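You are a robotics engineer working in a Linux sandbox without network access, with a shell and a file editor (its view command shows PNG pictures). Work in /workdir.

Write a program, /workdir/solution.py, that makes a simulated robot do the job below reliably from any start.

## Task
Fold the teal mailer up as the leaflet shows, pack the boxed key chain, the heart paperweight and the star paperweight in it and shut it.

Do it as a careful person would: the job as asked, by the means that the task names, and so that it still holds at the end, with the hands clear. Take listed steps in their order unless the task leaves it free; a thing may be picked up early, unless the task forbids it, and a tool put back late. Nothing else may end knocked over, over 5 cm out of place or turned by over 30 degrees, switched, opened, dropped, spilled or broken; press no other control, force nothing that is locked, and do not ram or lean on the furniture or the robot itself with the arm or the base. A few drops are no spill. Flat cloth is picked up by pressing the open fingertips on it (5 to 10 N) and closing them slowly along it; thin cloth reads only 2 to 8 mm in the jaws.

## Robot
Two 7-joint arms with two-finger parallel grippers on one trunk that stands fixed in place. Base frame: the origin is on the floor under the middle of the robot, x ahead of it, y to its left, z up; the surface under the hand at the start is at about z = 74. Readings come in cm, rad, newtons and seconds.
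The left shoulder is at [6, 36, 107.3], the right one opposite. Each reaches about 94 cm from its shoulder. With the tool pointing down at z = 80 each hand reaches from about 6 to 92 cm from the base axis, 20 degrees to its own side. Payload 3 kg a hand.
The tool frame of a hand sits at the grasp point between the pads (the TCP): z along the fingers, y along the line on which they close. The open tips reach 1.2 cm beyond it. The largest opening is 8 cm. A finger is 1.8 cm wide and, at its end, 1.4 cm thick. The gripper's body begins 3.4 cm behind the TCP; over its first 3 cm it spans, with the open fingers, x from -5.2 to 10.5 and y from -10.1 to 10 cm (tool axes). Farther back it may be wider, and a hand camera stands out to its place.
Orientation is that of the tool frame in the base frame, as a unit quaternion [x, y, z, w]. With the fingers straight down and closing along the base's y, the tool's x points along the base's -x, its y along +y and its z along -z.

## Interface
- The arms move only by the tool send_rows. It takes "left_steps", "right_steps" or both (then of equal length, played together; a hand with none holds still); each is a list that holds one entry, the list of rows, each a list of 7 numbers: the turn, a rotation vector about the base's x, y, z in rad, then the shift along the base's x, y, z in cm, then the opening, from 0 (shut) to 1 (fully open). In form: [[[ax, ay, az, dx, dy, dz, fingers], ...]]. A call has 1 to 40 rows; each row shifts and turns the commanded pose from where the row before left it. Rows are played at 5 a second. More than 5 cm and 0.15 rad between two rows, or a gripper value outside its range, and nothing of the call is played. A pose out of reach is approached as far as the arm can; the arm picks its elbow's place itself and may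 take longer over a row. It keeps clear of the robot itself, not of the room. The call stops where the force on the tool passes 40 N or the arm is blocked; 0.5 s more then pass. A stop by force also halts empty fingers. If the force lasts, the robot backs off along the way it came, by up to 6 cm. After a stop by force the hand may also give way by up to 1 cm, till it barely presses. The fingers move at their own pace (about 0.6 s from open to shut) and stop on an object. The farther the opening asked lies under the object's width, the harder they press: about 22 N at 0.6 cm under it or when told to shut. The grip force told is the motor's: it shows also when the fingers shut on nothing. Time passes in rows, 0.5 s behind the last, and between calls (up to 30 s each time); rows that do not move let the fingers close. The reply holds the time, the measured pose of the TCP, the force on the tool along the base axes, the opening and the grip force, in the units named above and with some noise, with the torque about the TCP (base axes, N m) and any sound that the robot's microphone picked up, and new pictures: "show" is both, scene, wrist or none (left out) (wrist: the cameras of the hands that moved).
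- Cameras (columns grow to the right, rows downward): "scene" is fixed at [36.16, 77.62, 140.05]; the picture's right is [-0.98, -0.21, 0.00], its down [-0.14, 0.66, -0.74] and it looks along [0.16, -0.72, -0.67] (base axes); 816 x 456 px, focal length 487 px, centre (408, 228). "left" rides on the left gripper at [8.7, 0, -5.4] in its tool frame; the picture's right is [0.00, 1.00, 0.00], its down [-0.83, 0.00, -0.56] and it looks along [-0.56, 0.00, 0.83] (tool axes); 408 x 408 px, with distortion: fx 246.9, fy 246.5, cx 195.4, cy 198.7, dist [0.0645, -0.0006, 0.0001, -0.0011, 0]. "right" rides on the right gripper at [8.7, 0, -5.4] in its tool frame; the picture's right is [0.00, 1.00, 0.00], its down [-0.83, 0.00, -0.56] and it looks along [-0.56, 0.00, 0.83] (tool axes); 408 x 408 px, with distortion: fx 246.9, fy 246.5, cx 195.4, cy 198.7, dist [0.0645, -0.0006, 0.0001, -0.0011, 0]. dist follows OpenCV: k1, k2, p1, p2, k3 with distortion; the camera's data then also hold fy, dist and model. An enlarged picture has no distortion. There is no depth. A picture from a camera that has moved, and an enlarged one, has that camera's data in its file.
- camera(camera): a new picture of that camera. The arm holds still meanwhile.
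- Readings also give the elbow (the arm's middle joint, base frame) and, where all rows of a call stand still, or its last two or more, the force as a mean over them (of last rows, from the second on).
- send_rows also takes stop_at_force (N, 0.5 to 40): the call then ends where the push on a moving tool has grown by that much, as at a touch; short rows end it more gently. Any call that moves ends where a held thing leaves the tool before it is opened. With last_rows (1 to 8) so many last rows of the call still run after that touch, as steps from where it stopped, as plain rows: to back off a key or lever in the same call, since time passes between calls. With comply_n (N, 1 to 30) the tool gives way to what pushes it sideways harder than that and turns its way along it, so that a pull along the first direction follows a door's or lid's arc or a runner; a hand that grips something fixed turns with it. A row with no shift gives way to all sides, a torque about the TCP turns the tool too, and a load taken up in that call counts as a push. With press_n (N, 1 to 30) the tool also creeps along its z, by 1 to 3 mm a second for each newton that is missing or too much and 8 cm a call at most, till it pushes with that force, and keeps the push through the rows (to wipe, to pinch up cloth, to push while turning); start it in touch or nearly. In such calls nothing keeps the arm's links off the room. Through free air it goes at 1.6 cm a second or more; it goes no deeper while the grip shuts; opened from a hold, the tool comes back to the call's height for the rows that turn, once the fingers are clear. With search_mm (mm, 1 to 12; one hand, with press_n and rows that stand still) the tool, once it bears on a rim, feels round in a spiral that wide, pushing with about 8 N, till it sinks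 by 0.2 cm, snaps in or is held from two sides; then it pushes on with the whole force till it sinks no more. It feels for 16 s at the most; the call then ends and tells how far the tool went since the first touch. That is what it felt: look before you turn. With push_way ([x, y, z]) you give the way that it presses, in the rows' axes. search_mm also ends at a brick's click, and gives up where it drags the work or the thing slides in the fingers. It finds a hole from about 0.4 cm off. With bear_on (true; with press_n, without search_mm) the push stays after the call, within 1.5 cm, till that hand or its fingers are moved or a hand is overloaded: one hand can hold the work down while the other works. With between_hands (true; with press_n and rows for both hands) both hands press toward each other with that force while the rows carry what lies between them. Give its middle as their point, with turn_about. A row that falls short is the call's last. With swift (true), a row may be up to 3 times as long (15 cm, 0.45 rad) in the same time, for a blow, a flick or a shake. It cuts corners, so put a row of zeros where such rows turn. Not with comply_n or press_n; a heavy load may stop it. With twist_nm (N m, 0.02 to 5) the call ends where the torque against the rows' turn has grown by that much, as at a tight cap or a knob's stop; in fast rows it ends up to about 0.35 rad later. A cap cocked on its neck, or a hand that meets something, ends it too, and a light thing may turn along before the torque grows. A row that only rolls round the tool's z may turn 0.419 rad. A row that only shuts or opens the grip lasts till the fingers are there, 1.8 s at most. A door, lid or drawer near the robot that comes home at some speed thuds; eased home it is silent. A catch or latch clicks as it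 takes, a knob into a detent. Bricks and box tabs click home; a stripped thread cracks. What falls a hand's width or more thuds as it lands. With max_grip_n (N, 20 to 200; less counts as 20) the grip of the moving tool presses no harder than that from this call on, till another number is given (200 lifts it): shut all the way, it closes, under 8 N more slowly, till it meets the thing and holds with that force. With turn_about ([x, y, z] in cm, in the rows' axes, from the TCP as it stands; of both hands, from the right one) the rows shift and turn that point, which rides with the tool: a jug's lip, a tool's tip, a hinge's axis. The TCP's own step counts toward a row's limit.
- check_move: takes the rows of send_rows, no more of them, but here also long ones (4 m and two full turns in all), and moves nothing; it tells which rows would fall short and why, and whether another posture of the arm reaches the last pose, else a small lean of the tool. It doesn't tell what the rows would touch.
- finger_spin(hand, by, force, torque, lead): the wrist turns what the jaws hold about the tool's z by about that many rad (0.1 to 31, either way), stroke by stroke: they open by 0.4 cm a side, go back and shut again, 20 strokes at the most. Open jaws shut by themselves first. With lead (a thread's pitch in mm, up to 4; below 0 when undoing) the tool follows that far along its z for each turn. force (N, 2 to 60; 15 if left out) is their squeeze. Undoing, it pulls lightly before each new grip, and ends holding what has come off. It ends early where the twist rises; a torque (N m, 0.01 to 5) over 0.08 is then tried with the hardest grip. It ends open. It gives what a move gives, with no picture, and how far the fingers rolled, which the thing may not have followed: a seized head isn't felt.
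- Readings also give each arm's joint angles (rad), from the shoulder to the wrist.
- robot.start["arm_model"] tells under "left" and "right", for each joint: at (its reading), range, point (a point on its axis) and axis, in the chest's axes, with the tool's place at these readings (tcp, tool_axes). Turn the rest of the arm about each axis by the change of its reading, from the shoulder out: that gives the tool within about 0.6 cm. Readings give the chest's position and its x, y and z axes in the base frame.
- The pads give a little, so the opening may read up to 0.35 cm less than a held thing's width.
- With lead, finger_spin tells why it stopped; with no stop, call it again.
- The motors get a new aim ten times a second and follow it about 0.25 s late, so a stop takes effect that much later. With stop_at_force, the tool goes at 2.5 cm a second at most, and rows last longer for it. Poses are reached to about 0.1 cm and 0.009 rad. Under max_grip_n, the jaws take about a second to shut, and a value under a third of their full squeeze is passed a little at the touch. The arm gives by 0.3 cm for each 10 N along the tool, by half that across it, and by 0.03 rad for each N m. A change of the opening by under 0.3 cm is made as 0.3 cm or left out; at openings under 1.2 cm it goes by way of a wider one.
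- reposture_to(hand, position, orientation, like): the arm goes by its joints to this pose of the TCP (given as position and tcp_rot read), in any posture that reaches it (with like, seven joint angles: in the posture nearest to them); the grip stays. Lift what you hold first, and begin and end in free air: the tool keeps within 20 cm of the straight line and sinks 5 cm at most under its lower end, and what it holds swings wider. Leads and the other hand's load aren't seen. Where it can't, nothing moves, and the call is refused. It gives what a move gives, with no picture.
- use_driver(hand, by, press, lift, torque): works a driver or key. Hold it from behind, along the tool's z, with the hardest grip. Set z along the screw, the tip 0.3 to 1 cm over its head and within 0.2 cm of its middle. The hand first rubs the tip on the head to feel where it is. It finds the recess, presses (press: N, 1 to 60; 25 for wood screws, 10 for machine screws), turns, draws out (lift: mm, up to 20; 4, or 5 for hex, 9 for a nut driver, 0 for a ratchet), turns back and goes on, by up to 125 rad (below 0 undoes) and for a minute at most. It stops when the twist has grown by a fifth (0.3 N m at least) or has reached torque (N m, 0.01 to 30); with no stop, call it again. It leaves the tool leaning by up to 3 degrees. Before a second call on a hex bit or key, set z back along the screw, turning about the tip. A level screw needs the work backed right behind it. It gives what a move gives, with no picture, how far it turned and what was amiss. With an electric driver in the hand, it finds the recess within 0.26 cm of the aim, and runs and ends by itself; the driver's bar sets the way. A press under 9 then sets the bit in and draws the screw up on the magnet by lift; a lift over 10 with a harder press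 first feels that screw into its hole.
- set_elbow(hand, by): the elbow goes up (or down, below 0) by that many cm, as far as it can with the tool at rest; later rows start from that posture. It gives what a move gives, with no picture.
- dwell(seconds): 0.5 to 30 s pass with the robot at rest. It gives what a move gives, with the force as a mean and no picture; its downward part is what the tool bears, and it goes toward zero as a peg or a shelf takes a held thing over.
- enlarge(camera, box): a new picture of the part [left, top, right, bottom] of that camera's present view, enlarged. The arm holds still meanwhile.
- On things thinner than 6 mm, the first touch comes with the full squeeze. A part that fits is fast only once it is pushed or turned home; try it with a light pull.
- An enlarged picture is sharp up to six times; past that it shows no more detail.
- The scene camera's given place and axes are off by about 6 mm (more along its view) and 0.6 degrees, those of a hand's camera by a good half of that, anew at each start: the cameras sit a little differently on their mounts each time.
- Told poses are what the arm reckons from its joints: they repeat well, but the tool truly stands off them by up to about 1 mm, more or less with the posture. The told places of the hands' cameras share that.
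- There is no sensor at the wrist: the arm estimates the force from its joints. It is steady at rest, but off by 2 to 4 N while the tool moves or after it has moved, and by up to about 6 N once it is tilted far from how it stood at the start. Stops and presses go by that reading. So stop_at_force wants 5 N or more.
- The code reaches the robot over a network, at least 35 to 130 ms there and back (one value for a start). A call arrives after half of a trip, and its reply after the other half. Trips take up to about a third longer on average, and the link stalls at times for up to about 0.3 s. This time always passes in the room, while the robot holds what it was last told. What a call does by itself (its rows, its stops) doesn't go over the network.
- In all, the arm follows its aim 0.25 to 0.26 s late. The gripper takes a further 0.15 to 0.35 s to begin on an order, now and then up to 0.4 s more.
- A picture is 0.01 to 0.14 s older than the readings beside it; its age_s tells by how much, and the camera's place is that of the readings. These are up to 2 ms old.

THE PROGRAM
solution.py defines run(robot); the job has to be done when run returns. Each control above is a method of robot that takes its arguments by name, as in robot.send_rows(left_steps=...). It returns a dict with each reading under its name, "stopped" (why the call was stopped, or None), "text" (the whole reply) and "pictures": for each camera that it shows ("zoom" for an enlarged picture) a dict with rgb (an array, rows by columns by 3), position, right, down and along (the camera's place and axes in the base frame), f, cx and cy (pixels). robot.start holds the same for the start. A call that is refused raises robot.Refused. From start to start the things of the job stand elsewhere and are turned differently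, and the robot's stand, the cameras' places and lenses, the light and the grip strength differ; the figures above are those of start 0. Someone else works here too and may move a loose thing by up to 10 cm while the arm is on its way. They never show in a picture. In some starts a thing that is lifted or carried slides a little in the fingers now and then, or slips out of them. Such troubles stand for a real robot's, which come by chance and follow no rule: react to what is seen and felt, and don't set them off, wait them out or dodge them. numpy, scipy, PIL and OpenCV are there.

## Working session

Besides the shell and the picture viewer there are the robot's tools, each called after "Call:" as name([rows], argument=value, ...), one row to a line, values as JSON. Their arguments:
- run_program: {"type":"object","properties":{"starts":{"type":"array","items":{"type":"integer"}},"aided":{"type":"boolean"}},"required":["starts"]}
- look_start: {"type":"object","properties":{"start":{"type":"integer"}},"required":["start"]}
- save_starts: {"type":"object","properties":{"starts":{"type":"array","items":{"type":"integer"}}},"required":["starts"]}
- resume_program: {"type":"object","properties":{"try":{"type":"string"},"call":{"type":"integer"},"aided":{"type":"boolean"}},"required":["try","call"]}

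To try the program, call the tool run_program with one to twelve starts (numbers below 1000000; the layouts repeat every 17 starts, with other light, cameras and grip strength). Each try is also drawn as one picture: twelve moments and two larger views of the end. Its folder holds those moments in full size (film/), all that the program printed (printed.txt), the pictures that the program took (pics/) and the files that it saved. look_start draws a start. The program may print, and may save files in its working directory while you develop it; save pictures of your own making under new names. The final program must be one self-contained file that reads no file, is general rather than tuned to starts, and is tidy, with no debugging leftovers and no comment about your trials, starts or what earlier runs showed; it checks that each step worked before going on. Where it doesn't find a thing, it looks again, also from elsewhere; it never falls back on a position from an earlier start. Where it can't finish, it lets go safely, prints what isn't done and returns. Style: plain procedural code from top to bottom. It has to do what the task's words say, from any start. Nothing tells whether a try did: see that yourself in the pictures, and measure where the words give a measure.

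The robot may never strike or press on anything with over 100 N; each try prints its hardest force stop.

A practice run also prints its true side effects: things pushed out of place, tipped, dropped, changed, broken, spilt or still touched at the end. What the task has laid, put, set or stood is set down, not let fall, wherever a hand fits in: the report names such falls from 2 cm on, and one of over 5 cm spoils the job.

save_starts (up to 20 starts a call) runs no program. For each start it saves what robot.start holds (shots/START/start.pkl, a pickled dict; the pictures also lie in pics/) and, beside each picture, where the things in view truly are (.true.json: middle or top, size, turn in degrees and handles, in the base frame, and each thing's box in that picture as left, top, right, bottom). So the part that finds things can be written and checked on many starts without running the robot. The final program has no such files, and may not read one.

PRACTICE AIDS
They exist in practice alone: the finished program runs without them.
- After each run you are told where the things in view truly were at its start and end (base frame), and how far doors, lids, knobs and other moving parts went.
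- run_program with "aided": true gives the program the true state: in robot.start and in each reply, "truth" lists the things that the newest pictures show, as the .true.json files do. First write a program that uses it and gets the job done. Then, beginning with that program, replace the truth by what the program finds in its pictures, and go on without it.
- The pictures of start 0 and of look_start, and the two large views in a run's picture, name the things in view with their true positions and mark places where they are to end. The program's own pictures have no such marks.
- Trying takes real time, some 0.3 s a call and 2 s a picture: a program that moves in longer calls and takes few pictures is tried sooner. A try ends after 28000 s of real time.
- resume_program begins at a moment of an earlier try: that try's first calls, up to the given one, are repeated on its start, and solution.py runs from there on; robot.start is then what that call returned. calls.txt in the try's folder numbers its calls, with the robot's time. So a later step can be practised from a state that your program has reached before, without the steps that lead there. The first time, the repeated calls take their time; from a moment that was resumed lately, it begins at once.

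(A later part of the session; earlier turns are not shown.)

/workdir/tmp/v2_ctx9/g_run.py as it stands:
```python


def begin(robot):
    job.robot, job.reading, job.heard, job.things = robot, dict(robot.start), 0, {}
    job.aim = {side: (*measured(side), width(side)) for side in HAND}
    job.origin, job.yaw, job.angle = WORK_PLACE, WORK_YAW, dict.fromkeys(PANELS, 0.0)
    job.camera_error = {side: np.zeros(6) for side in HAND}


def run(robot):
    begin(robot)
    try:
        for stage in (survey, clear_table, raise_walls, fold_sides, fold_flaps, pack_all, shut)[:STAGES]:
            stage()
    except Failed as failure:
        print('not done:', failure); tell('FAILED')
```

```bash
cd /workdir; cat dev/v2/b_see.py dev/v2/c_look.py
```

```text
# ---------------------------------------------------------------- seeing the mailer

def outline(corners, side=1, end=1):
    """Points about 0.8 cm apart round a polygon, mirrored to the given side and end."""
    corners = np.array(corners + corners[:1], float) * (side, end)
    points = [a + (b - a) * part for a, b in zip(corners, corners[1:])
              for part in np.linspace(0, 1, 1 + int(np.linalg.norm(b - a) / 0.8), endpoint=False)]
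    return np.column_stack([points, np.zeros(len(points))])


def symmetric(half):
    return half + [(-x, y) for x, y in half[::-1]]


def net():
    """The panels of the blank as it lies flat: parent, a point on the crease, the crease's axis and the outline."""
    ear = [(9.5, 13.35), (12.9, 13), (15.25, 11.65), (15.25, 6.9), (14.8, 6.4), (9.5, 6.4)]
    wing = [(8.68, 13.75), (9.5, 13.8), (11, 14.5), (12.2, 15.3), (13.5, 16.7), (15.05, 18.8), (15.05, 22.45), (8.68, 24.7)]
    notch = [(9.6, -6.15), (9.6, -13.5), (1.1, -13.5), (0.7, -12.7), (0.1, -12.4)]
    panels = {'base': (None, 0 * X, X, outline(symmetric([(9.82, -6.15), (9.82, 6.15)]))),
              'front': ('base', -6.15 * Y, -X, outline(symmetric(notch))),
              'back': ('base', 6.15 * Y, X, outline(symmetric([(9.6, 6.15), (9.6, 13.44)]))),
              'lid': ('back', 13.44 * Y, X, outline(symmetric([(8.68, 13.44), (8.68, 25.4)]))),
              'tuck': ('lid', 25.4 * Y, X, outline(symmetric([(8.2, 25.4), (8.2, 30.05), (7.6, 31.45), (6.2, 32.05)])))}
    for side in HAND:
        for name, parent, crease, corners, end in (
                ('front ear', 'front', 9.5, ear, FRONT), ('back ear', 'back', 9.5, ear, BACK), ('wing', 'lid', 8.68, wing, 1),
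                ('outer', 'base', 9.82, [(9.82, -6.28), (17.15, -6.28), (17.15, 6.28), (9.82, 6.28)], 1),
                ('top', ('outer', side), 17.15, [(17.15, -5.95), (17.8, -5.95), (17.8, 5.95), (17.15, 5.95)], 1),
                ('inner', ('top', side), 17.8, [(17.8, -5.85), (24.9, -5.55), (24.9, 5.55), (17.8, 5.85)], 1)):
            panels[name, side] = (parent, side * crease * X, -side * Y, outline(corners, side, end))
    return panels


PANELS = net()


def faces(origin, yaw, angle, eye):
    """For each panel, the outline of the face that is turned to the eye, in the base frame."""
    frames, outlines = {None: (turn(Z, yaw), origin + HALF * Z)}, []
    for name, (parent, crease, axis, points) in PANELS.items():
        axes, shift = frames[parent]
        folded = axes @ turn(axis, angle[name])
        frames[name] = folded, shift + (axes - folded) @ crease
        points = points @ folded.T + frames[name][1]
        outlines.append(points + folded[:, 2] * HALF * np.sign((eye - points[0]) @ folded[:, 2]))
    return outlines


def pixels(view, points, error=None):
    """Where points of the base frame lie in a picture; error is the turn and shift of the camera on its mount."""
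    error = job.camera_error[view.side] if error is None else error
    x, y, z = ((points - view.eye) @ view.axes @ cv2.Rodrigues(error[:3] / 50)[0] + error[3:]).T
    x, y = np.clip(x / np.maximum(z, 1), -2.5, 2.5), np.clip(y / np.maximum(z, 1), -2.5, 2.5)
    k1, k2, p1, p2, k3 = view.distortion
    r = x * x + y * y
    scale = 1 + r * (k1 + r * (k2 + r * k3))
    x, y = x * scale + 2 * p1 * x * y + p2 * (r + 2 * x * x), y * scale + p1 * (r + 2 * y * y) + 2 * p2 * x * y
    return np.column_stack([x, y]) * view.focal + view.centre


def painted(shape, polygons):
    mask = np.zeros(shape, np.uint8)
    for polygon in polygons:
        cv2.fillPoly(mask, [np.round(polygon * 16).astype(np.int32)], 1, shift=4)
    return mask


def sample(image, points, outside=0):
    return map_coordinates(image, points.T[::-1], order=1, cval=outside)


def hands_in(view):
    """The part of a picture that the hands may cover."""
    polygons = []
    for side in HAND:
        place, axes = measured(side)
        pad = width(side) / 2
        blocks = [((-1.2, 1.2), (way * (pad - 0.3), way * (pad + thick)), length)
                  for way in (-1, 1) for thick, length in ((1.7, (-1, 1.5)), (3, (-3.4, -1)))]
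        if side != view.side:
            blocks += [((-3.5, 3.5), (-10.5, 10.5), (-10, -3.2)), ((-5.5, 10.8), (-2.6, 2.6), (-10, -4.2)),
                       ((-5, 5), (-5, 5), (-28, -10))]
        for block in blocks:
            corners = place + np.stack(np.meshgrid(*block), -1).reshape(-1, 3) @ axes.T
            if ((corners - view.eye) @ view.axes[:, 2]).max() > 1:
                polygons.append(cv2.convexHull(pixels(view, corners).astype(np.float32))[:, 0])
    return painted(view.teal.shape, polygons) > 0


def take_picture(side):
    picture = note(job.robot.camera(camera=HAND[side]))['pictures'][HAND[side]]
    trim_aim(side)
    view = SimpleNamespace(side=side, eye=vec(*picture['position']), distortion=picture['dist'],
                           axes=np.column_stack([picture[name] for name in ('right', 'down', 'along')]),
                           focal=vec(picture['f'], picture['fy']), centre=vec(picture['cx'], picture['cy']))
    view.rgb = cv2.GaussianBlur(picture['rgb'].astype(np.float32), (0, 0), 0.7)
    red, green, blue = np.moveaxis(view.rgb, -1, 0)
    teal = ((green - red > 0.2 * (green + red) + 2) & (green > 0.7 * blue)).astype(np.uint8)
    view.teal = cv2.morphologyEx(teal, cv2.MORPH_CLOSE, np.ones((3, 3)))
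    inside, outside = (cv2.distanceTransform(mask, cv2.DIST_L2, cv2.DIST_MASK_PRECISE) for mask in (view.teal, 1 - view.teal))
    view.off_edge = np.where(view.teal, 0.5 - inside, outside - 0.5)
    view.seen = (~hands_in(view) | (view.off_edge < -3)).astype(np.float32)
    view.vote = view.seen * (2.0 * view.teal - 1)
    keep_view(view, picture)  # dev
    return view


def from_above(view, image, height, cell):
    """A picture redrawn as a map of the level at that height; a cell's column and row give its x and y."""
    x, y = np.meshgrid(np.arange(0, 100, cell), np.arange(-70, 70, cell))
    where = pixels(view, np.column_stack([x.ravel(), y.ravel(), np.full(x.size, TABLE + height)]))
    return cv2.remap(image, where.reshape(*x.shape, 2).astype(np.float32), None, cv2.INTER_LINEAR)


def search_mailer(view, radius):
    """Try the mailer, folded as far as it is, at every turn and every place within the radius; tells how well the best one fits."""
    votes = from_above(view, view.vote, 0, 1)
    near = cv2.circle(np.zeros(votes.shape), (int(job.origin[0]), int(job.origin[1]) + 70), radius, 1, -1)
    for _ in range(2):
        best, origin = -np.inf, job.origin
        for yaw in range(-180, 180, 4):
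            rays = [face - view.eye for face in faces(origin, yaw, job.angle, view.eye)]
            shape = painted((91, 91), [(view.eye - origin + ray * (TABLE - view.eye[2]) / ray[:, 2:])[:, :2] + 45 for ray in rays])
            match = near * cv2.filter2D(votes, -1, shape / np.float32(shape.sum()), borderType=cv2.BORDER_CONSTANT)
            if match.max() > best:
                best, (row, column) = match.max(), np.unravel_index(match.argmax(), match.shape)
                job.origin, job.yaw = vec(column, row - 70, TABLE), yaw
    return best


def scan_crease(view, name):
    """Try a crease at all its angles; one that covers clearly more teal than the expected one is taken. Tells whether there was one."""
    def cover(angle):
        outlines = faces(job.origin, job.yaw, {**job.angle, name: angle}, view.eye)
        return (painted(view.teal.shape, [pixels(view, points) for points in outlines]) * view.vote).sum()

    best = max(range(-70, 111, 10), key=cover)
    square_cm = (view.focal[0] / np.linalg.norm(view.eye - job.origin)) ** 2
    gain = (cover(best) - cover(job.angle[name])) / square_cm  # dev
    if gain > 2: print('    scan', name, best, 'gain %.1f' % gain)  # dev
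    better = cover(best) - cover(job.angle[name]) > 5 * square_cm
    if better:
        job.angle[name] = best
    return better


def rim_points(view, outlines):
    """Tells for each point of the outlines whether it is in sight and on the mailer's silhouette."""
    polygons = [pixels(view, points) for points in outlines]
    mask, on_rim = painted(view.teal.shape, polygons).astype(np.float32), []
    for polygon in polygons:
        along = np.roll(polygon, -1, 0) - np.roll(polygon, 1, 0)
        across = 3 * along[:, ::-1] * (1, -1) / (np.linalg.norm(along, axis=1, keepdims=True) + 1e-6)
        free = np.minimum(sample(mask, polygon + across, 1), sample(mask, polygon - across, 1)) == 0
        on_rim.append(free & (sample(view.seen, polygon + across) + sample(view.seen, polygon - across) > 1.9))
    return np.concatenate(on_rim)


def fit_mailer(views, creases=(), calibrate=False):
    """Fit the mailer's place, its turn and the given creases to the teal silhouettes; tells how much of the rim then fits."""
    expected = vec(*job.origin[:2], job.yaw, *(job.angle[name] for name in creases), *job.camera_error[LEFT], *job.camera_error[RIGHT])
    count = len(expected) if calibrate else 3 + len(creases)
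    spread = vec(3, 3, 8, *[15] * len(creases), *[1.5] * 12)[:count]

    def adopt(values):
        values = np.concatenate([values, expected[count:]])
        job.origin, job.yaw = vec(*values[:2], TABLE), values[2]
        job.angle.update(zip(creases, values[3:]))
        job.camera_error = {LEFT: values[-12:-6], RIGHT: values[-6:]}

    def outlines(view):
        return faces(job.origin, job.yaw, job.angle, view.eye)

    def misses(values):
        adopt(values)
        gaps = [sample(view.off_edge, pixels(view, np.vstack(outlines(view))[rim]), 9) for view, rim in zip(views, rims)]
        gaps = np.concatenate(gaps)
        return np.concatenate([np.sign(gaps) * scale * np.sqrt(np.log1p((gaps / scale) ** 2)), (values - expected[:count]) / spread])

    values = expected[:count]
    for scale in (8, 4, 2, 1):
        rims = [rim_points(view, outlines(view)) for view in views]
        values = least_squares(misses, values, x_scale=spread, max_nfev=12).x
        gaps = misses(values)[:-count]
    return np.mean(np.abs(gaps) < 1.4) if len(gaps) > 40 else 0


def aside(side):
    return base_step(side, vec(42, 10 - side * 48, TABLE + 34), tool(-Z, -X), 8)


def blank_middle():
    return job.origin + turn(Z, job.yaw) @ (9 * Y)


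def find_mailer(radius=30):
    """Look for the mailer from high above, and from other places if it is not seen."""
    origin = job.origin
    for x, y in ((40, 12), (46, 28), (46, -6)):
        move(base_step(LEFT, vec(x, y, TABLE + 44), tool(-Z, -X), 8))
        view, job.origin = take_picture(LEFT), origin
        if search_mailer(view, radius) > 0.3 and fit_mailer([view]) > 0.3:
            seen(1, ())  # dev
            return view
    job.origin = origin
    raise Failed('the mailer was not found')


def survey():
    """Find the flat blank and, from several views of it, how the hands' cameras sit on their mounts."""
    move(aside(RIGHT))
    views = [find_mailer(45)]
    middle = blank_middle()
    for side, bearing, height in ((LEFT, 100, 30), (LEFT, 230, 14), (RIGHT, 180, 36), (RIGHT, 265, 26), (RIGHT, 215, 12)):
        way = vec(cos(bearing), sin(bearing), 0)
        move((aside(LEFT) if side != views[-1].side else []) + base_step(side, middle + way * 11 + Z * height, tool(-Z, way)))
        views.append(take_picture(side))
    need(fit_mailer(views, calibrate=True) > 0.85, 'the views of the blank do not agree')
    job.blank_place = vec(np.clip(middle[0] - 9, 41, WORK_PLACE[0]), *WORK_PLACE[1:])
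    job.parking_x = np.clip(middle[0] - 10, 44, 50)
    tell('survey', 0)


def hover(side):
    return step(side, vec(side * 18, -3, 17), turn(Y, side * 15) @ tool(-Z, -Y))


def lookout(side, out=15, front=2):
    """The hand's camera over a front corner of the mailer."""
    toward = unit(vec(-side * out, 26 - front, 0))
    return step(side, vec(side * out, -front, 27), tool(0.27 * toward - Z, -toward), 8)


def measure(side, *creases):
    """Take a picture and fit the mailer to it. A held mailer can only have slid along the wall that is pinched."""
    origin, yaw = job.origin, job.yaw
    view = take_picture(side)
    quality = fit_mailer([view], creases)
    if any([scan_crease(view, name) for name in creases]):
        quality = fit_mailer([view], creases)
    seen(quality, creases)  # dev
    shift, turned = turn(Z, -yaw) @ (job.origin - origin), job.yaw - yaw
    if job.holders:
        job.origin, job.yaw = origin + turn(Z, yaw) @ X * shift[0], yaw
    need(quality > 0.5, 'the mailer is not as expected')
    need(not job.holders or abs(shift[1]) < 1.5 and abs(turned) < 6, 'the mailer has slipped in the hand that holds it')
    return view


def look(side, *creases, out=15):
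    move(lookout(side, out))
    return measure(side, *creases)


def retry(action, hands, *creases, tries=3):
    """Do a step. Where it fails, the hands that work back off, the other one takes up its hold again,
    and after a new look at the given creases the step starts anew."""
    for _ in range(tries - 1):
        holds = {side: job.aim[side] for side in HAND if side not in hands}
        try:
            return action()
        except Failed as failure:
            print('Trying again, as %s.' % failure); tell('RETRY')
            for side in hands:
                back_off(side)
            for side, aim in holds.items():
                move(base_step(side, *aim, pace=0.5))
            if creases:
                look(hands[0], *creases)
    return action()


# ---------------------------------------------------------------- the things to pack

# the outline about its middle, with the jaws along y; the turn after which that grip repeats; the width in the jaws
THINGS = {'boxed key chain': (symmetric([(4.1, -2.7), (4.1, 2.7)]), 180, 5.1),
          'heart paperweight': (symmetric([(0.1, -2.55), (1, -1.9), (2, -0.9), (2.5, 0.1), (2.55, 0.9), (2.2, 1.5), (1.2, 1.9), (0.1, 1.5)]), 180, 4.25),
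          'star paperweight': ([(radius * sin(36 * k), radius * cos(36 * k)) for k, radius in enumerate([2.7, 1.6] * 5)], 36, 4.25)}
THING_HEIGHT, CELL = 1.5, 0.2


def find_things(view):
    """The middle and turn of each thing that is wholly in a picture. The tops of all three are bluer than the wood."""
    red, green, blue = np.moveaxis(np.log(view.rgb + 8), -1, 0)
    blueness, redness = blue - 0.77 * green - 0.23 * red, red - green
    clear = (view.seen > 0) & (view.off_edge > 1.5)
    wood = clear & (np.abs(blueness - np.percentile(blueness[clear], 25)) < 0.06)
    odd = (blueness - np.median(blueness[wood]) > 0.085) & clear
    odd, seen, redness = (from_above(view, image.astype(np.float32), THING_HEIGHT, CELL)
                          for image in (odd, view.seen, redness - np.median(redness[wood])))
    odd = cv2.morphologyEx((odd > 0.5).astype(np.uint8), cv2.MORPH_OPEN, np.ones((3, 3)))
    seen, found = cv2.erode(seen, np.ones((3, 3))), {}
    for contour in cv2.findContours(odd, cv2.RETR_EXTERNAL, cv2.CHAIN_APPROX_NONE)[0]:
        moments, rim = cv2.moments(contour), contour[:, 0]
        area = moments['m00'] * CELL ** 2
        if not 6 < area < 60 or sample(seen, rim).mean() < 0.9:
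            continue
        centre = vec(moments['m10'], moments['m01']) / moments['m00']
        middle = vec(*(centre * CELL - (0, 70)), TABLE)
        if np.linalg.norm((middle - view.eye)[:2]) > 1.25 * (view.eye[2] - TABLE):
            continue
        name = list(THINGS)[0 if area > 29 else 1 if cv2.getRectSubPix(redness, (7, 7), tuple(centre)).mean() > -0.12 else 2]
        blob = painted((71, 71), [rim - centre + 35])
        for yaw in range(0, 360, 3):
            shape = painted((71, 71), [np.array(THINGS[name][0]) @ turn(Z, yaw)[:2, :2].T / CELL + 35])
            match = (shape & blob).sum() / (shape | blob).sum()
            if match > found.get(name, (0.72,))[0]:
                found[name] = match, middle, yaw
    things_seen(found)  # dev
    return {name: pose for name, (_, *pose) in found.items()}


def over_things(place, height):
    """The right hand's camera over a place of the table."""
    return base_step(RIGHT, vec(max(place[0] - 1, 38), place[1], TABLE + height), tool(-Z - 0.3 * X, -X), 8)


def reach_down(place, yaw, opening=None, pace=4.0):
    """The right hand points down at a place. Close to the shoulder it leans, as the elbow bends no further."""
    wrist = place + Z * 21 - RIGHT_SHOULDER
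    lack = np.sqrt(max(22.5 ** 2 - wrist[2] ** 2, 0)) + 8.8 - np.linalg.norm(wrist[:2])
    lean = turn(np.cross(Z, wrist), 2.8 * max(lack, 0))
    return base_step(RIGHT, place, lean @ turn(Z, yaw) @ tool(-Z, -X), opening, pace)


def seek(name):
    """Look for a thing where it was last seen, then over the rest of the table."""
    last = [(job.things[name][0], 22)] if name in job.things else []
    for place, height in last + [(vec(44, -22), 36), (vec(50, -48), 32), (vec(62, -16), 34), (vec(40, 0), 36), (vec(58, 4), 36)]:
        move(over_things(place, height))
        found = find_things(take_picture(RIGHT))
        job.things.update(found)
        if name in found:
            return found[name]
    raise Failed('the %s was not found' % name)


def holds(name):
    return abs(width(RIGHT) - THINGS[name][2]) < 0.5


def pick(name):
    """Go over the thing, take a last look from close by, grip it and lift it a little."""
    _, period, size = THINGS[name]
    middle, yaw = job.things[name]
    yaw = wrap(yaw, period)
    move(reach_down(middle + Z * 9, yaw, 8))
    found = find_things(take_picture(RIGHT))
    job.things.update(found)
    need(name in found and np.linalg.norm(found[name][0] - middle) < 4, 'the %s is not where it was' % name)
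    middle, yaw = found[name][0], yaw + wrap(found[name][1] - yaw, period)
    move(reach_down(middle + Z * 3.6, yaw, size + 2.6, 2))
    move(reach_down(middle + Z * GRIP_HEIGHT, yaw, pace=0.5), stop_at_force=12)
    move(base_step(RIGHT, opening=size - 2, rows=5)); tell('gripped', 0)
    need(holds(name), 'the %s is not in the jaws' % name)
    move(reach_down(middle + Z * 4.4, yaw, pace=1.5))


def set_down(name, spot):
    """Carry the thing in the right hand low over the table to a spot and set it down."""
    move(reach_down(spot + Z * 4.4, 0))
    held = holds(name); tell('carried', 0)
    lower(reach_down(spot + Z * (GRIP_HEIGHT + 0.05), 0, pace=0.5))
    move(base_step(RIGHT, opening=width(RIGHT) + 2, rows=4) + reach_down(spot + Z * 9, 0))
    need(held, 'the %s has slipped from the jaws' % name)
    job.things[name] = spot, 0


def park(name):
    """Put a thing on a free spot out of the way of the folding, unless it lies there already."""
    if seek(name)[0][1] < -33:
        return
    pick(name)
    others = [middle for other, (middle, _) in job.things.items() if other != name]
    spots = [vec(job.parking_x + x, y, TABLE) for x in (0, 10) for y in (-36, -46, -56)]
    set_down(name, next(spot for spot in spots if all(np.linalg.norm(spot - other) > 9 for other in others)))


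def clear_table():
    for name in THINGS:
        if name not in job.things:
            seek(name)
    for name in sorted(THINGS, key=lambda name: job.things[name][0][1]):
        retry(lambda: park(name), [RIGHT], tries=5)
    move(aside(RIGHT)); tell('cleared', 0)
```

```bash
cd /workdir; cat dev/v2/d_walls.py dev/v2/e_sides.py
```

```text
# ---------------------------------------------------------------- turning the blank

def lid_frame(wall, lid):
    """A point on the lid's crease and the lid's axes: across it, along it and its inner normal."""
    return vec(0, 6.15 + 7.29 * cos(wall), HALF + 7.29 * sin(wall)), turn(X, wall + lid)


def push_round(change, gap):
    """Push an edge of a side wall with the shut fingertips, which turns the flat blank about a point beyond its middle."""
    def pivot(side):
        return vec(-side * 11.5, 6.3, 0)

    def swung(point, side, angle):
        return pivot(side) + turn(Z, angle) @ (point - pivot(side))

    def edge(side, off=0):
        return vec(side * 19.5, -side * np.sign(change) * (7.7 + off), 1.2 + gap)

    def drawback(side):
        """How far the blank's middle ends from its place, and how far the finger strays from the table's free part."""
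        middle, *finger = (job.origin + turn(Z, job.yaw) @ point - job.blank_place
                           for point in (swung(9 * Y, side, change), edge(side), swung(edge(side), side, change)))
        return np.linalg.norm(middle - 7 * X) + sum(3 * max(0, abs(x - 10) - 18) for x, _, _ in finger)

    side = min(HAND, key=drawback)
    touch, ready = edge(side), edge(side, 1.6)
    move(step(LEFT, ready + Z * 5, opening=0) + step(LEFT, ready + Z * 1.2, pace=1.5) + step(LEFT, ready + Z * 0.5, pace=0.3))
    for place, pace in [(ready, 0.15)] + [(swung(touch, side, angle), 0.8) for angle in np.linspace(0, change, 6)]:
        sag = job.aim[LEFT][0][2] - measured(LEFT)[0][2]
        move(step(LEFT, place + Z * sag, pace=pace))
    move(step(LEFT, swung(ready, side, change) + Z * 0.5, pace=1) + step(LEFT, swung(ready, side, change) + Z * 5)); tell('pushed')


def turn_blank():
    """Turn the blank till its lid points about away from the robot. The fingertips have to pass just over the table."""
    gap = 0.16
    find_mailer()
    for _ in range(12):
        yaw, change = job.yaw, np.clip(wrap(WORK_YAW - job.yaw), -40, 40)
        if abs(change) < 22:
            return
        try:
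            push_round(change, gap)
        except Stopped:
            tell('push stopped')
            back_off(LEFT)
            gap, yaw = gap + 0.05, yaw + 180
        find_mailer()
        if abs(wrap(job.yaw - yaw)) < 8:
            gap -= 0.05
    raise Failed('the blank could not be turned')


def wing_pinch(wall, lid, wing, along=7.2, reach=6.07):
    """The pose of a pinch on the left wing, so far along the lid and out from the wing's crease."""
    origin, axes = lid_frame(wall, lid)
    out = axes @ vec(-cos(wing), 0, sin(wing))
    return origin + axes @ vec(-8.68, along, 0) + out * reach, tool(-out, -axes[:, 1])


def prise_wing():
    """Squeeze the left wing against a fingertip that stands on the lid, and tilt the hand: the crease takes a set."""
    gap, axes = 5.77, turn(Y, -1.6) @ tool(-Z, -Y)
    touch = vec(gap / 2 - 14.85, 20.6, HALF + 1.185)
    pressed = touch - Z * 0.65
    move(step(LEFT, touch + Z * 3, axes, gap + 1.4) + step(LEFT, touch + Z * 0.7, pace=1.5) + step(LEFT, touch, pace=0.25, rows=4))
    move(step(LEFT, opening=gap, rows=2))
    move(step(LEFT, pressed, pace=0.3))
    move(step(LEFT, opening=gap - 0.42, rows=2))
    pivot = pressed + turn(Y, -1.6) @ vec(width(LEFT) / 2 + 1.4, 0, -1.2)

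    def tilted(angle, lift=0):
        place = pivot + turn(Y, angle) @ (pressed - pivot) + Z * (lift - 0.15 * min(1, angle / 10))
        return step(LEFT, place, turn(Y, angle) @ axes, pace=0.3 if lift else 4)

    move(through(tilted, [[0], [35]], 12) + step(LEFT, rows=3) + tilted(35, 0.85))
    move(step(LEFT, opening=gap + 1.5, rows=3) + step(LEFT, aim_of(LEFT)[0] + Z * 4, pace=1.5))


def hook_wing():
    """Slip a finger under the raised wing and pinch it. The blank may ride up on the finger, so it is then set down."""
    angle = job.angle['wing', LEFT]
    edge = vec(-8.68 - 6.37 * cos(angle), 20.6, 6.37 * sin(angle))
    place, axes = wing_pinch(0, 0, 57)
    along, under = -axes[:, 2], vec(-sin(57), 0, -cos(57))
    depth = min(1.5, (edge[2] - 0.2 - 1.4 * cos(57)) / sin(57))
    ready = edge + along * (1.2 - depth) - under * 1.35
    move(step(LEFT, ready + vec(-3, 0, 4), axes, 3) + step(LEFT, ready - X * 1.5, pace=1.5) + step(LEFT, ready, pace=0.8, rows=3))
    move(step(LEFT, ready - under * 0.6, opening=0, rows=4) + step(LEFT, place, pace=0.7) + step(LEFT, *wing_pinch(0, 0, 86, reach=6.6), rows=5)); tell('hook')
    need(width(LEFT) > 0.12, 'the wing is not in the jaws')
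    lower(step(LEFT, wing_pinch(0, 0, 86, reach=4)[0], pace=0.15), 7)
    job.reach = measured(LEFT)[0][2] - TABLE - HALF + 0.1; tell('reach %.2f' % job.reach)
    move(step(LEFT, *wing_pinch(0, 0, 65, reach=job.reach), rows=4))
    job.angle['wing', LEFT] = 65


def drag(hand, origin):
    """The hand that pinches the mailer brings it square before the robot, turning it about the blank's middle."""
    place, axes = aim_of(hand)
    start, goal = job.origin + turn(Z, job.yaw) @ (9 * Y), origin + turn(Z, WORK_YAW) @ (9 * Y)
    change = wrap(WORK_YAW - job.yaw)

    def leg(part):
        frame = turn(Z, job.yaw + change * part)
        return base_step(hand, start + (goal - start) * part + frame @ (place - 9 * Y), frame @ axes, pace=2.5)

    move(through(leg, [[0], [1]], 4))
    job.origin, job.yaw = origin, WORK_YAW


def take_wing():
    """Get the left wing in the left hand and drag the blank to its place by it."""
    wing = 'wing', LEFT
    turn_blank()
    for _ in range(5):
        move(step(LEFT, vec(-12, 20, 17), tool(-Z, -Y), 8))
        measure(LEFT, wing)
        if job.angle[wing] > 18:
            break
        prise_wing(); tell('prise')
        job.angle[wing] = job.angle[wing] / 2 + 14
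    need(job.angle[wing] > 12, 'the wing does not stay raised')
    hook_wing()
    drag(LEFT, job.blank_place); tell('drag')
    look(RIGHT)


# ---------------------------------------------------------------- the front and back wall

def front_pinch(angle):
    out = vec(0, -cos(angle), sin(angle))
    return vec(-2.8, -6.15, HALF) + out * 6.5, tool(-out - X * 0.25 * (angle - 52) / 70, X)


def take_front():
    """The hand on the wing lifts the blank, so that the other one gets a finger under the front wall."""
    place, axes = aim_of(LEFT)
    along, under = vec(0, -cos(52), sin(52)), vec(0, -sin(52), -cos(52))
    ready = vec(-2.8, -13.5, 3.6) - along - under * 1.9
    move(both(step(LEFT, place + Z * 3.4, turn(X, -5) @ axes, pace=1), step(RIGHT, ready + vec(0, -3.5, 5), front_pinch(52)[1], 4)))
    move(step(RIGHT, ready - Y * 3, pace=2) + step(RIGHT, ready, pace=1) + step(LEFT, place, axes, pace=1)); tell('lowered')
    move(step(RIGHT, ready - under * 0.5 + Y * 0.7, opening=0, rows=4) + step(RIGHT, *front_pinch(52), pace=0.7)); tell('pinched')
    need(width(RIGHT) > 0.12, 'the front wall is not in the jaws')


def crease_front():
    """Turn the front wall over, then press it almost flat on the base for a while, so that it stands by itself."""
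    def press(angle, lean=0):
        edge = vec(-2.8, -6.15, HALF) + turn(X, -angle) @ vec(0, -5.5, -HALF)
        return step(RIGHT, edge + turn(X, -lean) @ vec(0, 1.5, 1.38), turn(X, -lean) @ tool(-Z - X * 0.25, X), 3, pace=1)

    move(through(lambda angle: step(RIGHT, *front_pinch(angle)), [[52], [122]], 8))
    work(press(122, 32) + step(RIGHT, rows=2) + through(press, [(122, 32), (140, 0)], 5))
    for angle in (146, 152, 157, 162, 166):
        work(press(angle))
    move(step(RIGHT, rows=30)); tell('held')
    move(through(press, [[166], [88]], 8) + step(RIGHT, vec(0, -5, 12)))
    job.angle.update({'front': 90, ('front ear', LEFT): -32, ('front ear', RIGHT): -32})
    look(RIGHT)


def hold_front(side, wall=88.5, out=6.4, lean=26):
    """Pinch the front wall, out cm from its middle and leaning outward, and press the mailer on the table."""
    def pinch():
        place = vec(side * out, -6.15 - 6.3 * cos(wall), 6.5)
        axes = turn(X, 90 - wall) @ turn(Y, side * lean) @ tool(-Z, side * X)
        move(step(side, place + vec(side * 2, 0, 6), axes, 5) + step(side, place, pace=2) + step(side, opening=0, rows=4)
             + step(side, place - Z * 0.45, pace=0.25)); tell('holds')
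        need(0.12 < width(side) < 0.5, 'the front wall is not in the jaws')

    retry(pinch, [side], 'front')
    job.angle['front'] = wall
    job.holders.add(side)


def release_front(side):
    place = aim_of(side)[0] + Z * 0.45
    job.holders.discard(side)
    move(step(side, place, pace=0.25) + step(side, opening=3, rows=4) + step(side, place + vec(side * 1.5, 0, 6)) + hover(side))


def bring_to_work_place():
    """The right hand drags the mailer by the middle of its front wall."""
    move(step(RIGHT, aim_of(RIGHT)[0] + Z * 0.45, pace=0.3))
    drag(RIGHT, WORK_PLACE)
    job.holders.discard(RIGHT)
    move(step(RIGHT, opening=3, rows=4) + step(RIGHT, aim_of(RIGHT)[0] + Z * 4))


def fold_back():
    """Raise the back wall by the wing and bend it well over, so that it stays up, while the lid stays behind.

    A pinch bears little twist, so the lid's crease is broken by a push from behind the lid's plane, with the wing bent back.
    """
    def leg(wall, lid, wing, pull=0, twist=0):
        place, axes = wing_pinch(wall, lid, wing, along + pull, job.reach)
        return step(LEFT, place, turn(X, -twist) @ axes, pace=1.8)

    along = aim_of(LEFT)[0][1] - 13.44
    work(through(leg, [(0, 0, 65, 0, 0), (35, 0, 50, 0.2, 0), (60, 0, 25, 0.2, 0), (84, 0, 0, 0.2, 0), (76, 0, -30, 0.2, 4)], 5)); tell('76')
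    work(through(leg, [(76, 0, -30, 0.2, 4), (86, -22, -30, 0, 4), (100, -45, -15, 0, 2)], 5)); tell('100')
    work(through(leg, [(100, -45, -15), (118, -75, 20), (139, -100, 32)], 5) + step(LEFT, rows=20)); tell('138')
    need(0.12 < width(LEFT) < 0.8, 'the wing has slipped in the jaws')
    move(through(leg, [(139, -100, 32), (110, -76, 50), (90, -58, 58), (78, -45, 33)], 5))
    place, axes = aim_of(LEFT)
    move(step(LEFT, opening=4, rows=3) + step(LEFT, place - axes[:, 2] * 5) + hover(LEFT)); tell('free')
    job.angle.update({'back': 62, 'lid': -47, ('wing', LEFT): 15})


def raise_walls():
    retry(take_wing, [LEFT, RIGHT], tries=4)
    retry(take_front, [RIGHT], 'front')
    crease_front()
    hold_front(RIGHT, 87, -3, 12)
    fold_back()
    look(LEFT, 'back', 'lid', ('wing', LEFT), out=23)
    need(job.angle['back'] > 50, 'the back wall does not stay up')
    bring_to_work_place()
    hold_front(RIGHT, 87)
    look(LEFT, 'back', 'lid', out=18)


# ---------------------------------------------------------------- the ears and the side walls

def fold_front_ear(side):
    """Push the ear round with the shut fingers, far past square, so that it stays in."""
    axes = turn(Y, side * 12) @ tool(-Z, -Y)

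    def behind(angle):
        out, normal = vec(side * cos(angle), sin(angle), 0), vec(side * sin(angle), -cos(angle), 0)
        return vec(side * 9.5, -6.15, 5.45) + out * 3.9 + normal * (HALF + np.abs(normal @ axes) @ (0.9, 1.5, 0))

    def push(angle):
        return step(side, behind(angle), axes, pace=2)

    move(hover(side) + step(side, behind(-62) + vec(side * 6, -2, 5), axes, 0) + step(side, behind(-62) - Y * 1.5, pace=2))
    move(through(push, [[-62], [162]], 12) + step(side, rows=12)); tell('ear in')
    move(through(push, [[162], [85]], 4) + step(side, vec(side * 16, -1, 10))); tell('ear free')
    job.angle['front ear', side] = 90
    look(side, ('front ear', side), out=18)
    need(job.angle['front ear', side] > 55, 'the front ear does not stay in')


def back_hand(side, x, y, opening, pace=1.5, z=3.8):
    """From the side, with the jaws across the back wall; y is where the front finger's pad is."""
    axes = turn(X, -2.5) @ turn(Y, side * 60) @ tool(-Z, -side * X)
    return step(side, vec(side * x, y + opening / 2 + 0.3, z), axes, opening, pace)


def hold_back(side):
    """Push the back ear round with the front finger and pinch it on the back wall, which then stands square."""
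    def push(angle, opening=0, pace=1.5, x=None, z=3.8):
        y = 7.25 + (3.4 * cos(wall) - 3.8 * sin(angle)) / sin(wall)
        return back_hand(side, x or 11 + 3.8 * cos(angle), y, opening, pace, z)

    wall = job.angle['back']
    move(push(-38, 0, 4, 22, 9) + push(-38, 0, 3, 19) + push(-38) + through(push, [[-38], [65]], 7)); tell('ear 65')
    move(push(65, 5.5) + step(side, rows=4) + push(65, 5.5, 1, 9.5)); tell('ear round')
    move(back_hand(side, 7.9, 3.6, 5.5, 1))
    move(back_hand(side, 7.9, 6, 0, 0.4) + step(side, rows=10) + back_hand(side, 7.9, 6, 0, 0.2, 3.35))
    job.angle.update({'back': 87, 'lid': -52, ('back ear', side): 172}); tell('ear squeezed')
    need(0.4 < width(side) < 0.8, 'the back wall and its ear are not in the jaws')
    job.holders.add(side)


def release_back(side):
    job.holders.discard(side)
    move(back_hand(side, 7.9, 4, 4, 0.5) + back_hand(side, 12.5, 3, 6, 2) + back_hand(side, 19, 3, 6, 4, 8) + hover(side))
    job.angle['back ear', side] = 104


def side_hand(side, x, z, lean, offset, y=-0.5):
    """Jaws along the box's length, leaning outward; (x, z) is on the fingertips' line, offset cm outward of its middle."""
    tilt = turn(Y, side * lean)
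    return vec(side * x, y, z) + tilt @ vec(-side * offset, 0, 1.2), tilt @ tool(-Z, -Y)


def raise_side(side, end):
    """The other hand, on the front or back wall, tips the box, so that a finger gets under the side's end and can swing it up."""
    other = -side
    place, axes = aim_of(other)

    def tipped(angle):
        edge, tilt = vec(0, -end * 6.3, 0), turn(X, end * angle)
        return step(other, edge + tilt @ (place + Z * 0.5 - edge), tilt @ axes, pace=1.2)

    def under(angle, lean, y=-0.5):
        return side_hand(side, 9.82 + 14.9 * cos(angle) - 2.2 * sin(lean), HALF + 14.9 * sin(angle) - 2.2 * cos(lean), lean, 3.25, y)

    def swing(*pose):
        return step(side, *under(*pose), pace=2.5)

    ready, leaning = under(11, 30, end * 2.7)
    move(hover(side) + step(side, ready + vec(side * 3.5, 0, 6), leaning, 6.5))
    move(both(tipped(0) + tipped(12) + tipped(24), step(side, ready + side * X * 3, pace=2))); tell('lifted')
    move(step(side, ready + side * X * 0.4, pace=1))
    move(step(side, *under(18, 30, end * 2.7), pace=0.6) + both(swing(22, 30, end * 3), tipped(12)) + tipped(0)
         + step(other, place, pace=0.25)); tell('down')
    move(through(swing, [(22, 30, end * 3), (55, 28, -0.5), (95, 0, -0.5)], 6) + step(side, rows=8)); tell('upright')
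    last = under(45, 15)[0]
    move(through(swing, [(95, 0), (45, 15)], 4) + step(side, last + Z * 4) + step(side, last + vec(side * 9, 0, 4), opening=3.8)); tell('let go')
    job.angle['outer', side], origin = 45, job.origin
    look(side, ('outer', side), out=22)
    job.origin = origin  # this view shows too little of the box itself to place it
    need(job.angle['outer', side] > 30, 'the side wall does not stay raised')
    move(step(side, last + vec(side * 9, 0, 7), tool(-Z, -Y), 3.8))


def roll_side(side):
    """Bend the inner wall over with the inner finger while the outer finger backs the outer wall; squeeze and press its tabs home.

    The tabs drag on the base and lock there, unless the jaws lean inward as they squeeze.
    """
    def bend(x, z, lean):
        return step(side, *side_hand(side, x, z, lean, -3.3), 3.8, pace=1.2)

    def squeeze(lean, slant, bite):
        """The outer finger lies on the wall's top edge; the inner wall is slant degrees short of upright."""
        gap = (0.94 + 3.8 * sin(lean) + 3.8 * cos(lean) * sin(slant)) / (cos(lean) - sin(lean) * sin(slant))
        return step(side, *side_hand(side, 9.97 + 3 * sin(lean), 7.62 - 3.8 * cos(lean), -lean, gap / 2), gap - bite, pace=0.6)

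    def straddle(z, opening):
        return step(side, *side_hand(side, 9.5, z, 0, 0), opening, pace=0.3, rows=3)

    def seat_tabs(slant):
        work(through(squeeze, [(0, slant, 0), (15, min(slant, 23), 0)], 5)); tell('leant')
        work(through(squeeze, [(15, min(slant, 23), 0), (20, -1, 0.9)], 7) + step(side, rows=2)); tell('squeezed')
        if job.clicks:
            return
        work(through(squeeze, [(20, -1, 0.9), (2, -1, 0.9)], 6)); tell('upright')
        closed = width(side) < 1.3
        work(through(squeeze, [(2, -1, 0.9), (20, -1, 1.2)], 6)); tell('seated')
        if job.clicks:
            return
        work(squeeze(20, -1, -0.1) + step(side, rows=2) + through(squeeze, [(20, -1, -0.1), (0, 0, -0.3)], 4) + straddle(3.8, 0.9)); tell('loose')
        if closed:
            work(straddle(2.6, 0.9)); tell('pressed')

    job.clicks = 0
    work(bend(21, 9.5, 15) + bend(14, 11.5, 15) + bend(9.5, 11.8, 15))
    work(bend(7.3, 11.3, 17) + bend(6.5, 9.8, 20) + bend(6.5, 7.9, 20)); tell('180')
    work(bend(5.5, 7.6, 20) + bend(5.3, 5.8, 8) + bend(5.3, 3.8, 0)); tell('down')
    for slant in (33, 10, 10):
        if not job.clicks:
            seat_tabs(slant)
    need(job.clicks, 'the tabs do not click into their slots')
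    work(step(side, opening=3.2, rows=4) + straddle(3.6, 3.2) + straddle(2.15, 3.2) + step(side, rows=3)); tell('home')
    work(step(side, vec(side * 9.5, -0.5, 12), pace=2) + hover(side)); tell('off')
    job.angle.update({(name, side): 90 for name in ('outer', 'top', 'inner', 'front ear', 'back ear')})
    look(side, ('outer', side), 'lid', ('wing', side))
    need(job.angle['outer', side] > 82, 'the side wall does not stay up')


def fold_sides():
    retry(lambda: fold_front_ear(LEFT), [LEFT], ('front ear', LEFT))
    retry(lambda: hold_back(LEFT), [LEFT], 'back', 'lid')
    release_front(RIGHT)
    retry(lambda: hold_back(RIGHT), [RIGHT], 'lid')
    release_back(LEFT)
    move(back_hand(RIGHT, 7.9, 6, 0, 0.2, 3.1))
    look(LEFT, 'lid')
    retry(lambda: raise_side(LEFT, BACK), [LEFT], ('outer', LEFT))
    roll_side(LEFT)
    move(hover(LEFT))
    hold_front(LEFT, lean=35)
    release_back(RIGHT)
    look(RIGHT, 'lid', ('front ear', RIGHT))
    retry(lambda: fold_front_ear(RIGHT), [RIGHT], ('front ear', RIGHT))
    retry(lambda: raise_side(RIGHT, FRONT), [RIGHT], ('outer', RIGHT))
    roll_side(RIGHT)
```

```bash
cd /workdir; cat dev/v2/f_lid.py dev/v2/g_run.py
```

```text
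# ---------------------------------------------------------------- the lid

def fold_wing(side):
    """Break the wing's crease with a pinch, then squeeze the wing almost flat on the lid, so that it stays square."""
    origin, axes = lid_frame(88, job.angle['lid'] + job.angle['back'] - 84)
    start = job.angle['wing', side]

    def pinch(angle, away=0, opening=None):
        out = axes @ vec(side * cos(angle), 0, sin(angle))
        back = out * cos(30) + axes[:, 1] * sin(30)
        return step(side, origin + axes @ vec(side * 8.68, 7.2, 0) + out * 5.7 + back * away, tool(-back, -axes[:, 1]), opening, pace=2.5)

    def straddle(x, height, opening, pace=1.2):
        back = side * X * cos(12) + axes[:, 1] * sin(12)
        return step(side, origin + axes @ vec(side * x, 7.4, height - opening / 2) + back * 1.2, tool(-back, -axes[:, 1]), opening, pace)

    start = max(start, 8)
    move(hover(side) + pinch(start + 35, 7.3, 6) + pinch(start, 5.3) + pinch(start) + pinch(start, opening=0) + step(side, rows=4)); tell('wing pinched')
    need(width(side) > 0.12, 'the wing is not in the jaws')
    move(through(pinch, [[start], [90]], 8) + step(side, rows=6))
    move(through(pinch, [[90], [55]], 3) + pinch(55, opening=3) + step(side, rows=3) + pinch(48, 4.3))
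    move(straddle(17, 4.5, 7.5, 3) + straddle(14.5, 3.4, 7.5) + straddle(11.5, 3.8, 7.5) + straddle(9.2, 4.8, 7.5) + straddle(7.5, 5.1, 7, 0.6))
    move(through(straddle, [(7.5, 5.1, 7), (6.6, 4.9, 5.2), (5.3, 3.4, 3.6), (4.9, 1, 1.15)], 4) + step(side, rows=15)); tell('wing squeezed')
    move(straddle(5.5, 3, 4, 0.5) + straddle(9.5, 3.5, 6) + straddle(15, 4.5, 6, 3) + hover(side)); tell('wing done')
    job.angle['wing', side] = 92
    look(side, 'lid', ('wing', side), out=18)
    need(job.angle['wing', side] > 78, 'the wing does not stay square')
    job.angle['wing', side] = 94


def on_tuck(lid, tuck, reach):
    """A point of the tuck's middle line, the way along the tuck and its outer normal."""
    origin, axes = lid_frame(88, lid)
    along, outer = (turn(X, 88 + lid + tuck) @ way for way in (Y, -Z))
    return origin + axes[:, 1] * 11.96 + along * reach, along, outer


def crease_tuck(side):
    """Pinch the tuck's edge and bend it over; the lid is left leaning back."""
    def hand(lid, tuck, opening=0, reach=5.7, shift=0, off=0):
        """Shift and off move and turn the hand toward the tuck's inner side."""
        place, along, outer = on_tuck(lid, tuck, reach)
        back = turn(X, off) @ along * cos(27) + side * X * sin(27)
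        return step(side, place + side * X * 1.2 - turn(X, off) @ outer * shift, tool(-back, -side * X), opening, pace=2)

    lid = job.angle['lid'] + job.angle['back'] - 88
    move(hover(side) + hand(lid + 22, 0, 7, 7.5, 0, -20 - lid) + hand(lid + 8, 0, 7, 7.5, 1, -6 - lid) + hand(lid, 0, 7, 5.4, 1, 2 - lid))
    move(through(hand, [(lid, 0, 7, 5.4, 2.3, 2 - lid), (-28, 0, 7, 5.5, 3.1, 12)], 4) + hand(-28, 0, off=8) + step(side, rows=4)); tell('tuck pinched')
    need(width(side) > 0.12, 'the tuck is not in the jaws')
    move(through(hand, [(-28, 8), (-48, 60), (-78, 122)], 5) + step(side, rows=12)); tell('tuck bent')
    move(through(hand, [(-78, 122), (-55, 68)], 5) + step(side, opening=3, rows=4) + hand(-52, 66, 3, 12)); tell('tuck free')
    job.angle.update({'lid': -55, 'tuck': 64})
    look(side, 'lid', 'tuck')
    need(job.angle['tuck'] > 50, 'the tuck does not stay bent')


def fold_flaps():
    retry(lambda: fold_wing(RIGHT), [RIGHT], 'lid', ('wing', RIGHT))
    move(hover(RIGHT))
    hold_front(RIGHT)
    release_front(LEFT)
    look(LEFT, 'lid', ('wing', LEFT))
    retry(lambda: fold_wing(LEFT), [LEFT], 'lid', ('wing', LEFT))
    retry(lambda: crease_tuck(LEFT), [LEFT], 'lid', 'tuck')
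    move(lookout(LEFT, 25, 8))
    release_front(RIGHT)


# ---------------------------------------------------------------- packing and shutting

def relocate():
    """See where the mailer stands, and bring it back if it has been moved away."""
    move(lookout(LEFT, 25, 8))
    try:
        measure(LEFT, 'lid', 'tuck')
    except Failed:
        job.origin, job.yaw = WORK_PLACE, WORK_YAW
        job.angle.update({'lid': -55, 'tuck': 64})
        move(aside(RIGHT))
        find_mailer(16)
        move(lookout(LEFT, 25, 8))
        measure(LEFT, 'lid', 'tuck')
    if np.linalg.norm(job.origin - WORK_PLACE) > 3 or abs(job.yaw - WORK_YAW) > 8:
        move(hover(RIGHT))
        hold_front(RIGHT, out=2, lean=19)
        bring_to_work_place()
        move(lookout(LEFT, 25, 8) + hover(RIGHT))
        measure(LEFT, 'lid', 'tuck')


def floor_cover():
    """How many square cm of the box's floor are covered, as seen from above; the things are redder than the card."""
    move(step(RIGHT, vec(0, -1, 24), tool(-Z - 0.3 * Y, -Y), 8))
    view = take_picture(RIGHT)
    floor = np.stack(np.meshgrid(np.arange(-8.4, 8.5, CELL), np.arange(-5.4, 5.5, CELL), THING_HEIGHT), -1).reshape(-1, 3)
    red = view.rgb[..., 0]
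    covered = (view.teal == 0) & (red > 0.2 * np.median(red[view.teal == 0]))
    return sample(covered.astype(float), pixels(view, job.origin + floor @ turn(Z, job.yaw).T)).sum() * CELL ** 2


def put_in(name, x, y, z):
    """Set a thing down in the box; the hand leans, as it is longer than the box."""
    source, _ = seek(name)
    pick(name)
    try:
        move(step(RIGHT, vec(24, -1, 4.4), tool(-Z, -Y)))
        need(holds(name), 'the %s has slipped from the jaws' % name)
        measure(LEFT, 'lid', 'tuck')
        need(np.linalg.norm(job.origin - WORK_PLACE) < 4, 'the mailer has been moved')
    except Failed:
        set_down(name, source)
        raise
    move(step(RIGHT, vec(20, -1, 11.3)) + step(RIGHT, vec(x, y, 11.3), turn(Y, -np.sign(x) * 12) @ tool(-Z, -Y))
         + step(RIGHT, vec(x, y, z + 2.2), pace=2))
    lower(step(RIGHT, vec(x, y, z), pace=0.5)); tell('in')
    move(step(RIGHT, opening=width(RIGHT) + 1.2, rows=4) + step(RIGHT, vec(x, y, 13), pace=2) + hover(RIGHT)); tell('packed')


def pack(name, place):
    """Put a thing in the box, again and again till it is seen there."""
    for _ in range(5):
        try:
            put_in(name, *place)
        except Failed as failure:
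            print('Trying again, as %s.' % failure); tell('RETRY')
            back_off(RIGHT)
        relocate()
        before, job.covered = job.covered, floor_cover()
        print('    covered %.1f' % job.covered)  # dev
        if job.covered > before + 5:
            return
    raise Failed('the %s could not be put in the mailer' % name)


def pack_all():
    relocate()
    job.covered = floor_cover()
    print('    covered %.1f' % job.covered)  # dev
    pack('boxed key chain', (-3.6, 0.3, 3.5))
    pack('heart paperweight', (2.8, -2.6, 3.5))
    pack('star paperweight', (4.3, 2.1, 3.85))


def swing_lid():
    """Swing the lid over from the side, straddle the corner of lid and tuck, lead the tuck in and press the lid home."""
    def hand(lid, on_lid, slant, opening, x=6.9, lean=90, pace=2.5):
        """The back finger is on the lid, on_lid cm from the corner; the jaws' line makes the angle slant with the lid."""
        place, _, outer = on_tuck(lid, 0, -on_lid)
        across, apex = (turn(X, 88 + lid + slant) @ way for way in (Y, -Z))
        place = place + outer * HALF + across * opening / 2 + apex * 0.9 + X * x
        return step(RIGHT, place, turn(Y, lean - 90) @ tool(-X, apex), opening, pace)

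    relocate()
    look(RIGHT, 'lid', 'tuck')
    move(hover(LEFT) + step(LEFT, vec(-18.5, 0, 13.6), turn(Y, -85) @ tool(-Z, X), 7))
    measure(RIGHT, 'lid', 'tuck')
    move(step(LEFT, vec(-10.5, 0, 9.2), turn(Y, -85) @ tool(-Z, X), pace=2) + step(LEFT, vec(-10.5, 0, 8.75), pace=0.2))
    bear_down(LEFT, 22); tell('holds')
    move(hover(RIGHT) + hand(-20, 3, 112, 0, 22, 50, 4) + hand(-75, 3, 167, 0, 16, 80, 4) + hand(-92, 3, 184, 0, 13, 82) + hand(-92, 3, 184, 0, 6.9, 82))
    move(hand(-70, 3, 162, 0) + through(hand, [(-70, 3, 162, 0), (-25, 2.5, 80, 0), (28, 1.8, 0, 0)], 4)); tell('28')
    move(hand(28, 1.8, 0, 5.1, pace=0.8) + step(RIGHT, rows=3))
    move(through(hand, [(28, 1.8, 0, 5.1), (30, 1.8, 47, 5.1), (42, 4.2, 62, 5.1)], 4)); tell('42')
    need(lift_on(RIGHT) < 18, 'a wing is caught on a side wall')
    move(through(hand, [(42, 4.2, 62, 5.1), (57, 4.3, 62, 5.1), (66, 5.1, 41, 5.1)], 4)); tell('66')
    need(lift_on(RIGHT) < 18, 'the tuck is caught on the front wall')
    move(through(hand, [(66, 5.1, 41, 5.1), (76, 3.6, 16, 5.1), (86, 3.4, 6, 5.1)], 4))
    move(hand(92.5, 3.4, -0.5, 5.1, 6.9, 82, 0.3) + step(RIGHT, rows=25)); tell('pressed')
    for side in (RIGHT, LEFT):
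        place = aim_of(side)[0]
        move(step(side, place + Z * 3, pace=1) + step(side, place + vec(side * 9, 0, 6)) + hover(side))
    job.angle.update({'lid': 90, 'tuck': 90}); tell('shut')
    move(step(RIGHT, vec(21, 0, 15), tool(-X - Z, X), 8))
    measure(RIGHT, 'lid', 'tuck')
    need(job.angle['lid'] > 85, 'the lid does not stay shut')


def shut():
    retry(swing_lid, [RIGHT, LEFT])


# ---------------------------------------------------------------- the job

STEPS = ((survey, 'find the mailer'), (clear_table, 'make room for it'), (raise_walls, 'raise the front and back wall'),
         (fold_sides, 'fold the ears and side walls'), (fold_flaps, 'fold the wings and tuck'),
         (pack_all, 'pack the things'), (shut, 'shut the lid'))


def begin(robot):
    job.robot, job.reading, job.clicks, job.things, job.holders = robot, dict(robot.start), 0, {}, set()
    job.aim = {side: (*measured(side), width(side)) for side in HAND}
    job.origin, job.yaw, job.angle = WORK_PLACE, WORK_YAW, dict.fromkeys(PANELS, 0.0)
    job.camera_error = {side: np.zeros(6) for side in HAND}


def let_go():
    for side in (RIGHT, LEFT):
        try:
            back_off(side)
        except (Failed, job.robot.Refused):
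            print('The %s hand could not be drawn clear.' % HAND[side])


def run(robot):
    begin(robot)
    for number, (stage, _) in enumerate(STEPS[:STAGES]):
        try:
            stage()
        except (Failed, robot.Refused) as failure:
            print('Stopped, as %s. Not done: %s.' % (failure, '; '.join(what for _, what in STEPS[number:]))); tell('FAILED')
            let_go()
            return
    print('The mailer is folded, packed and shut.')
```

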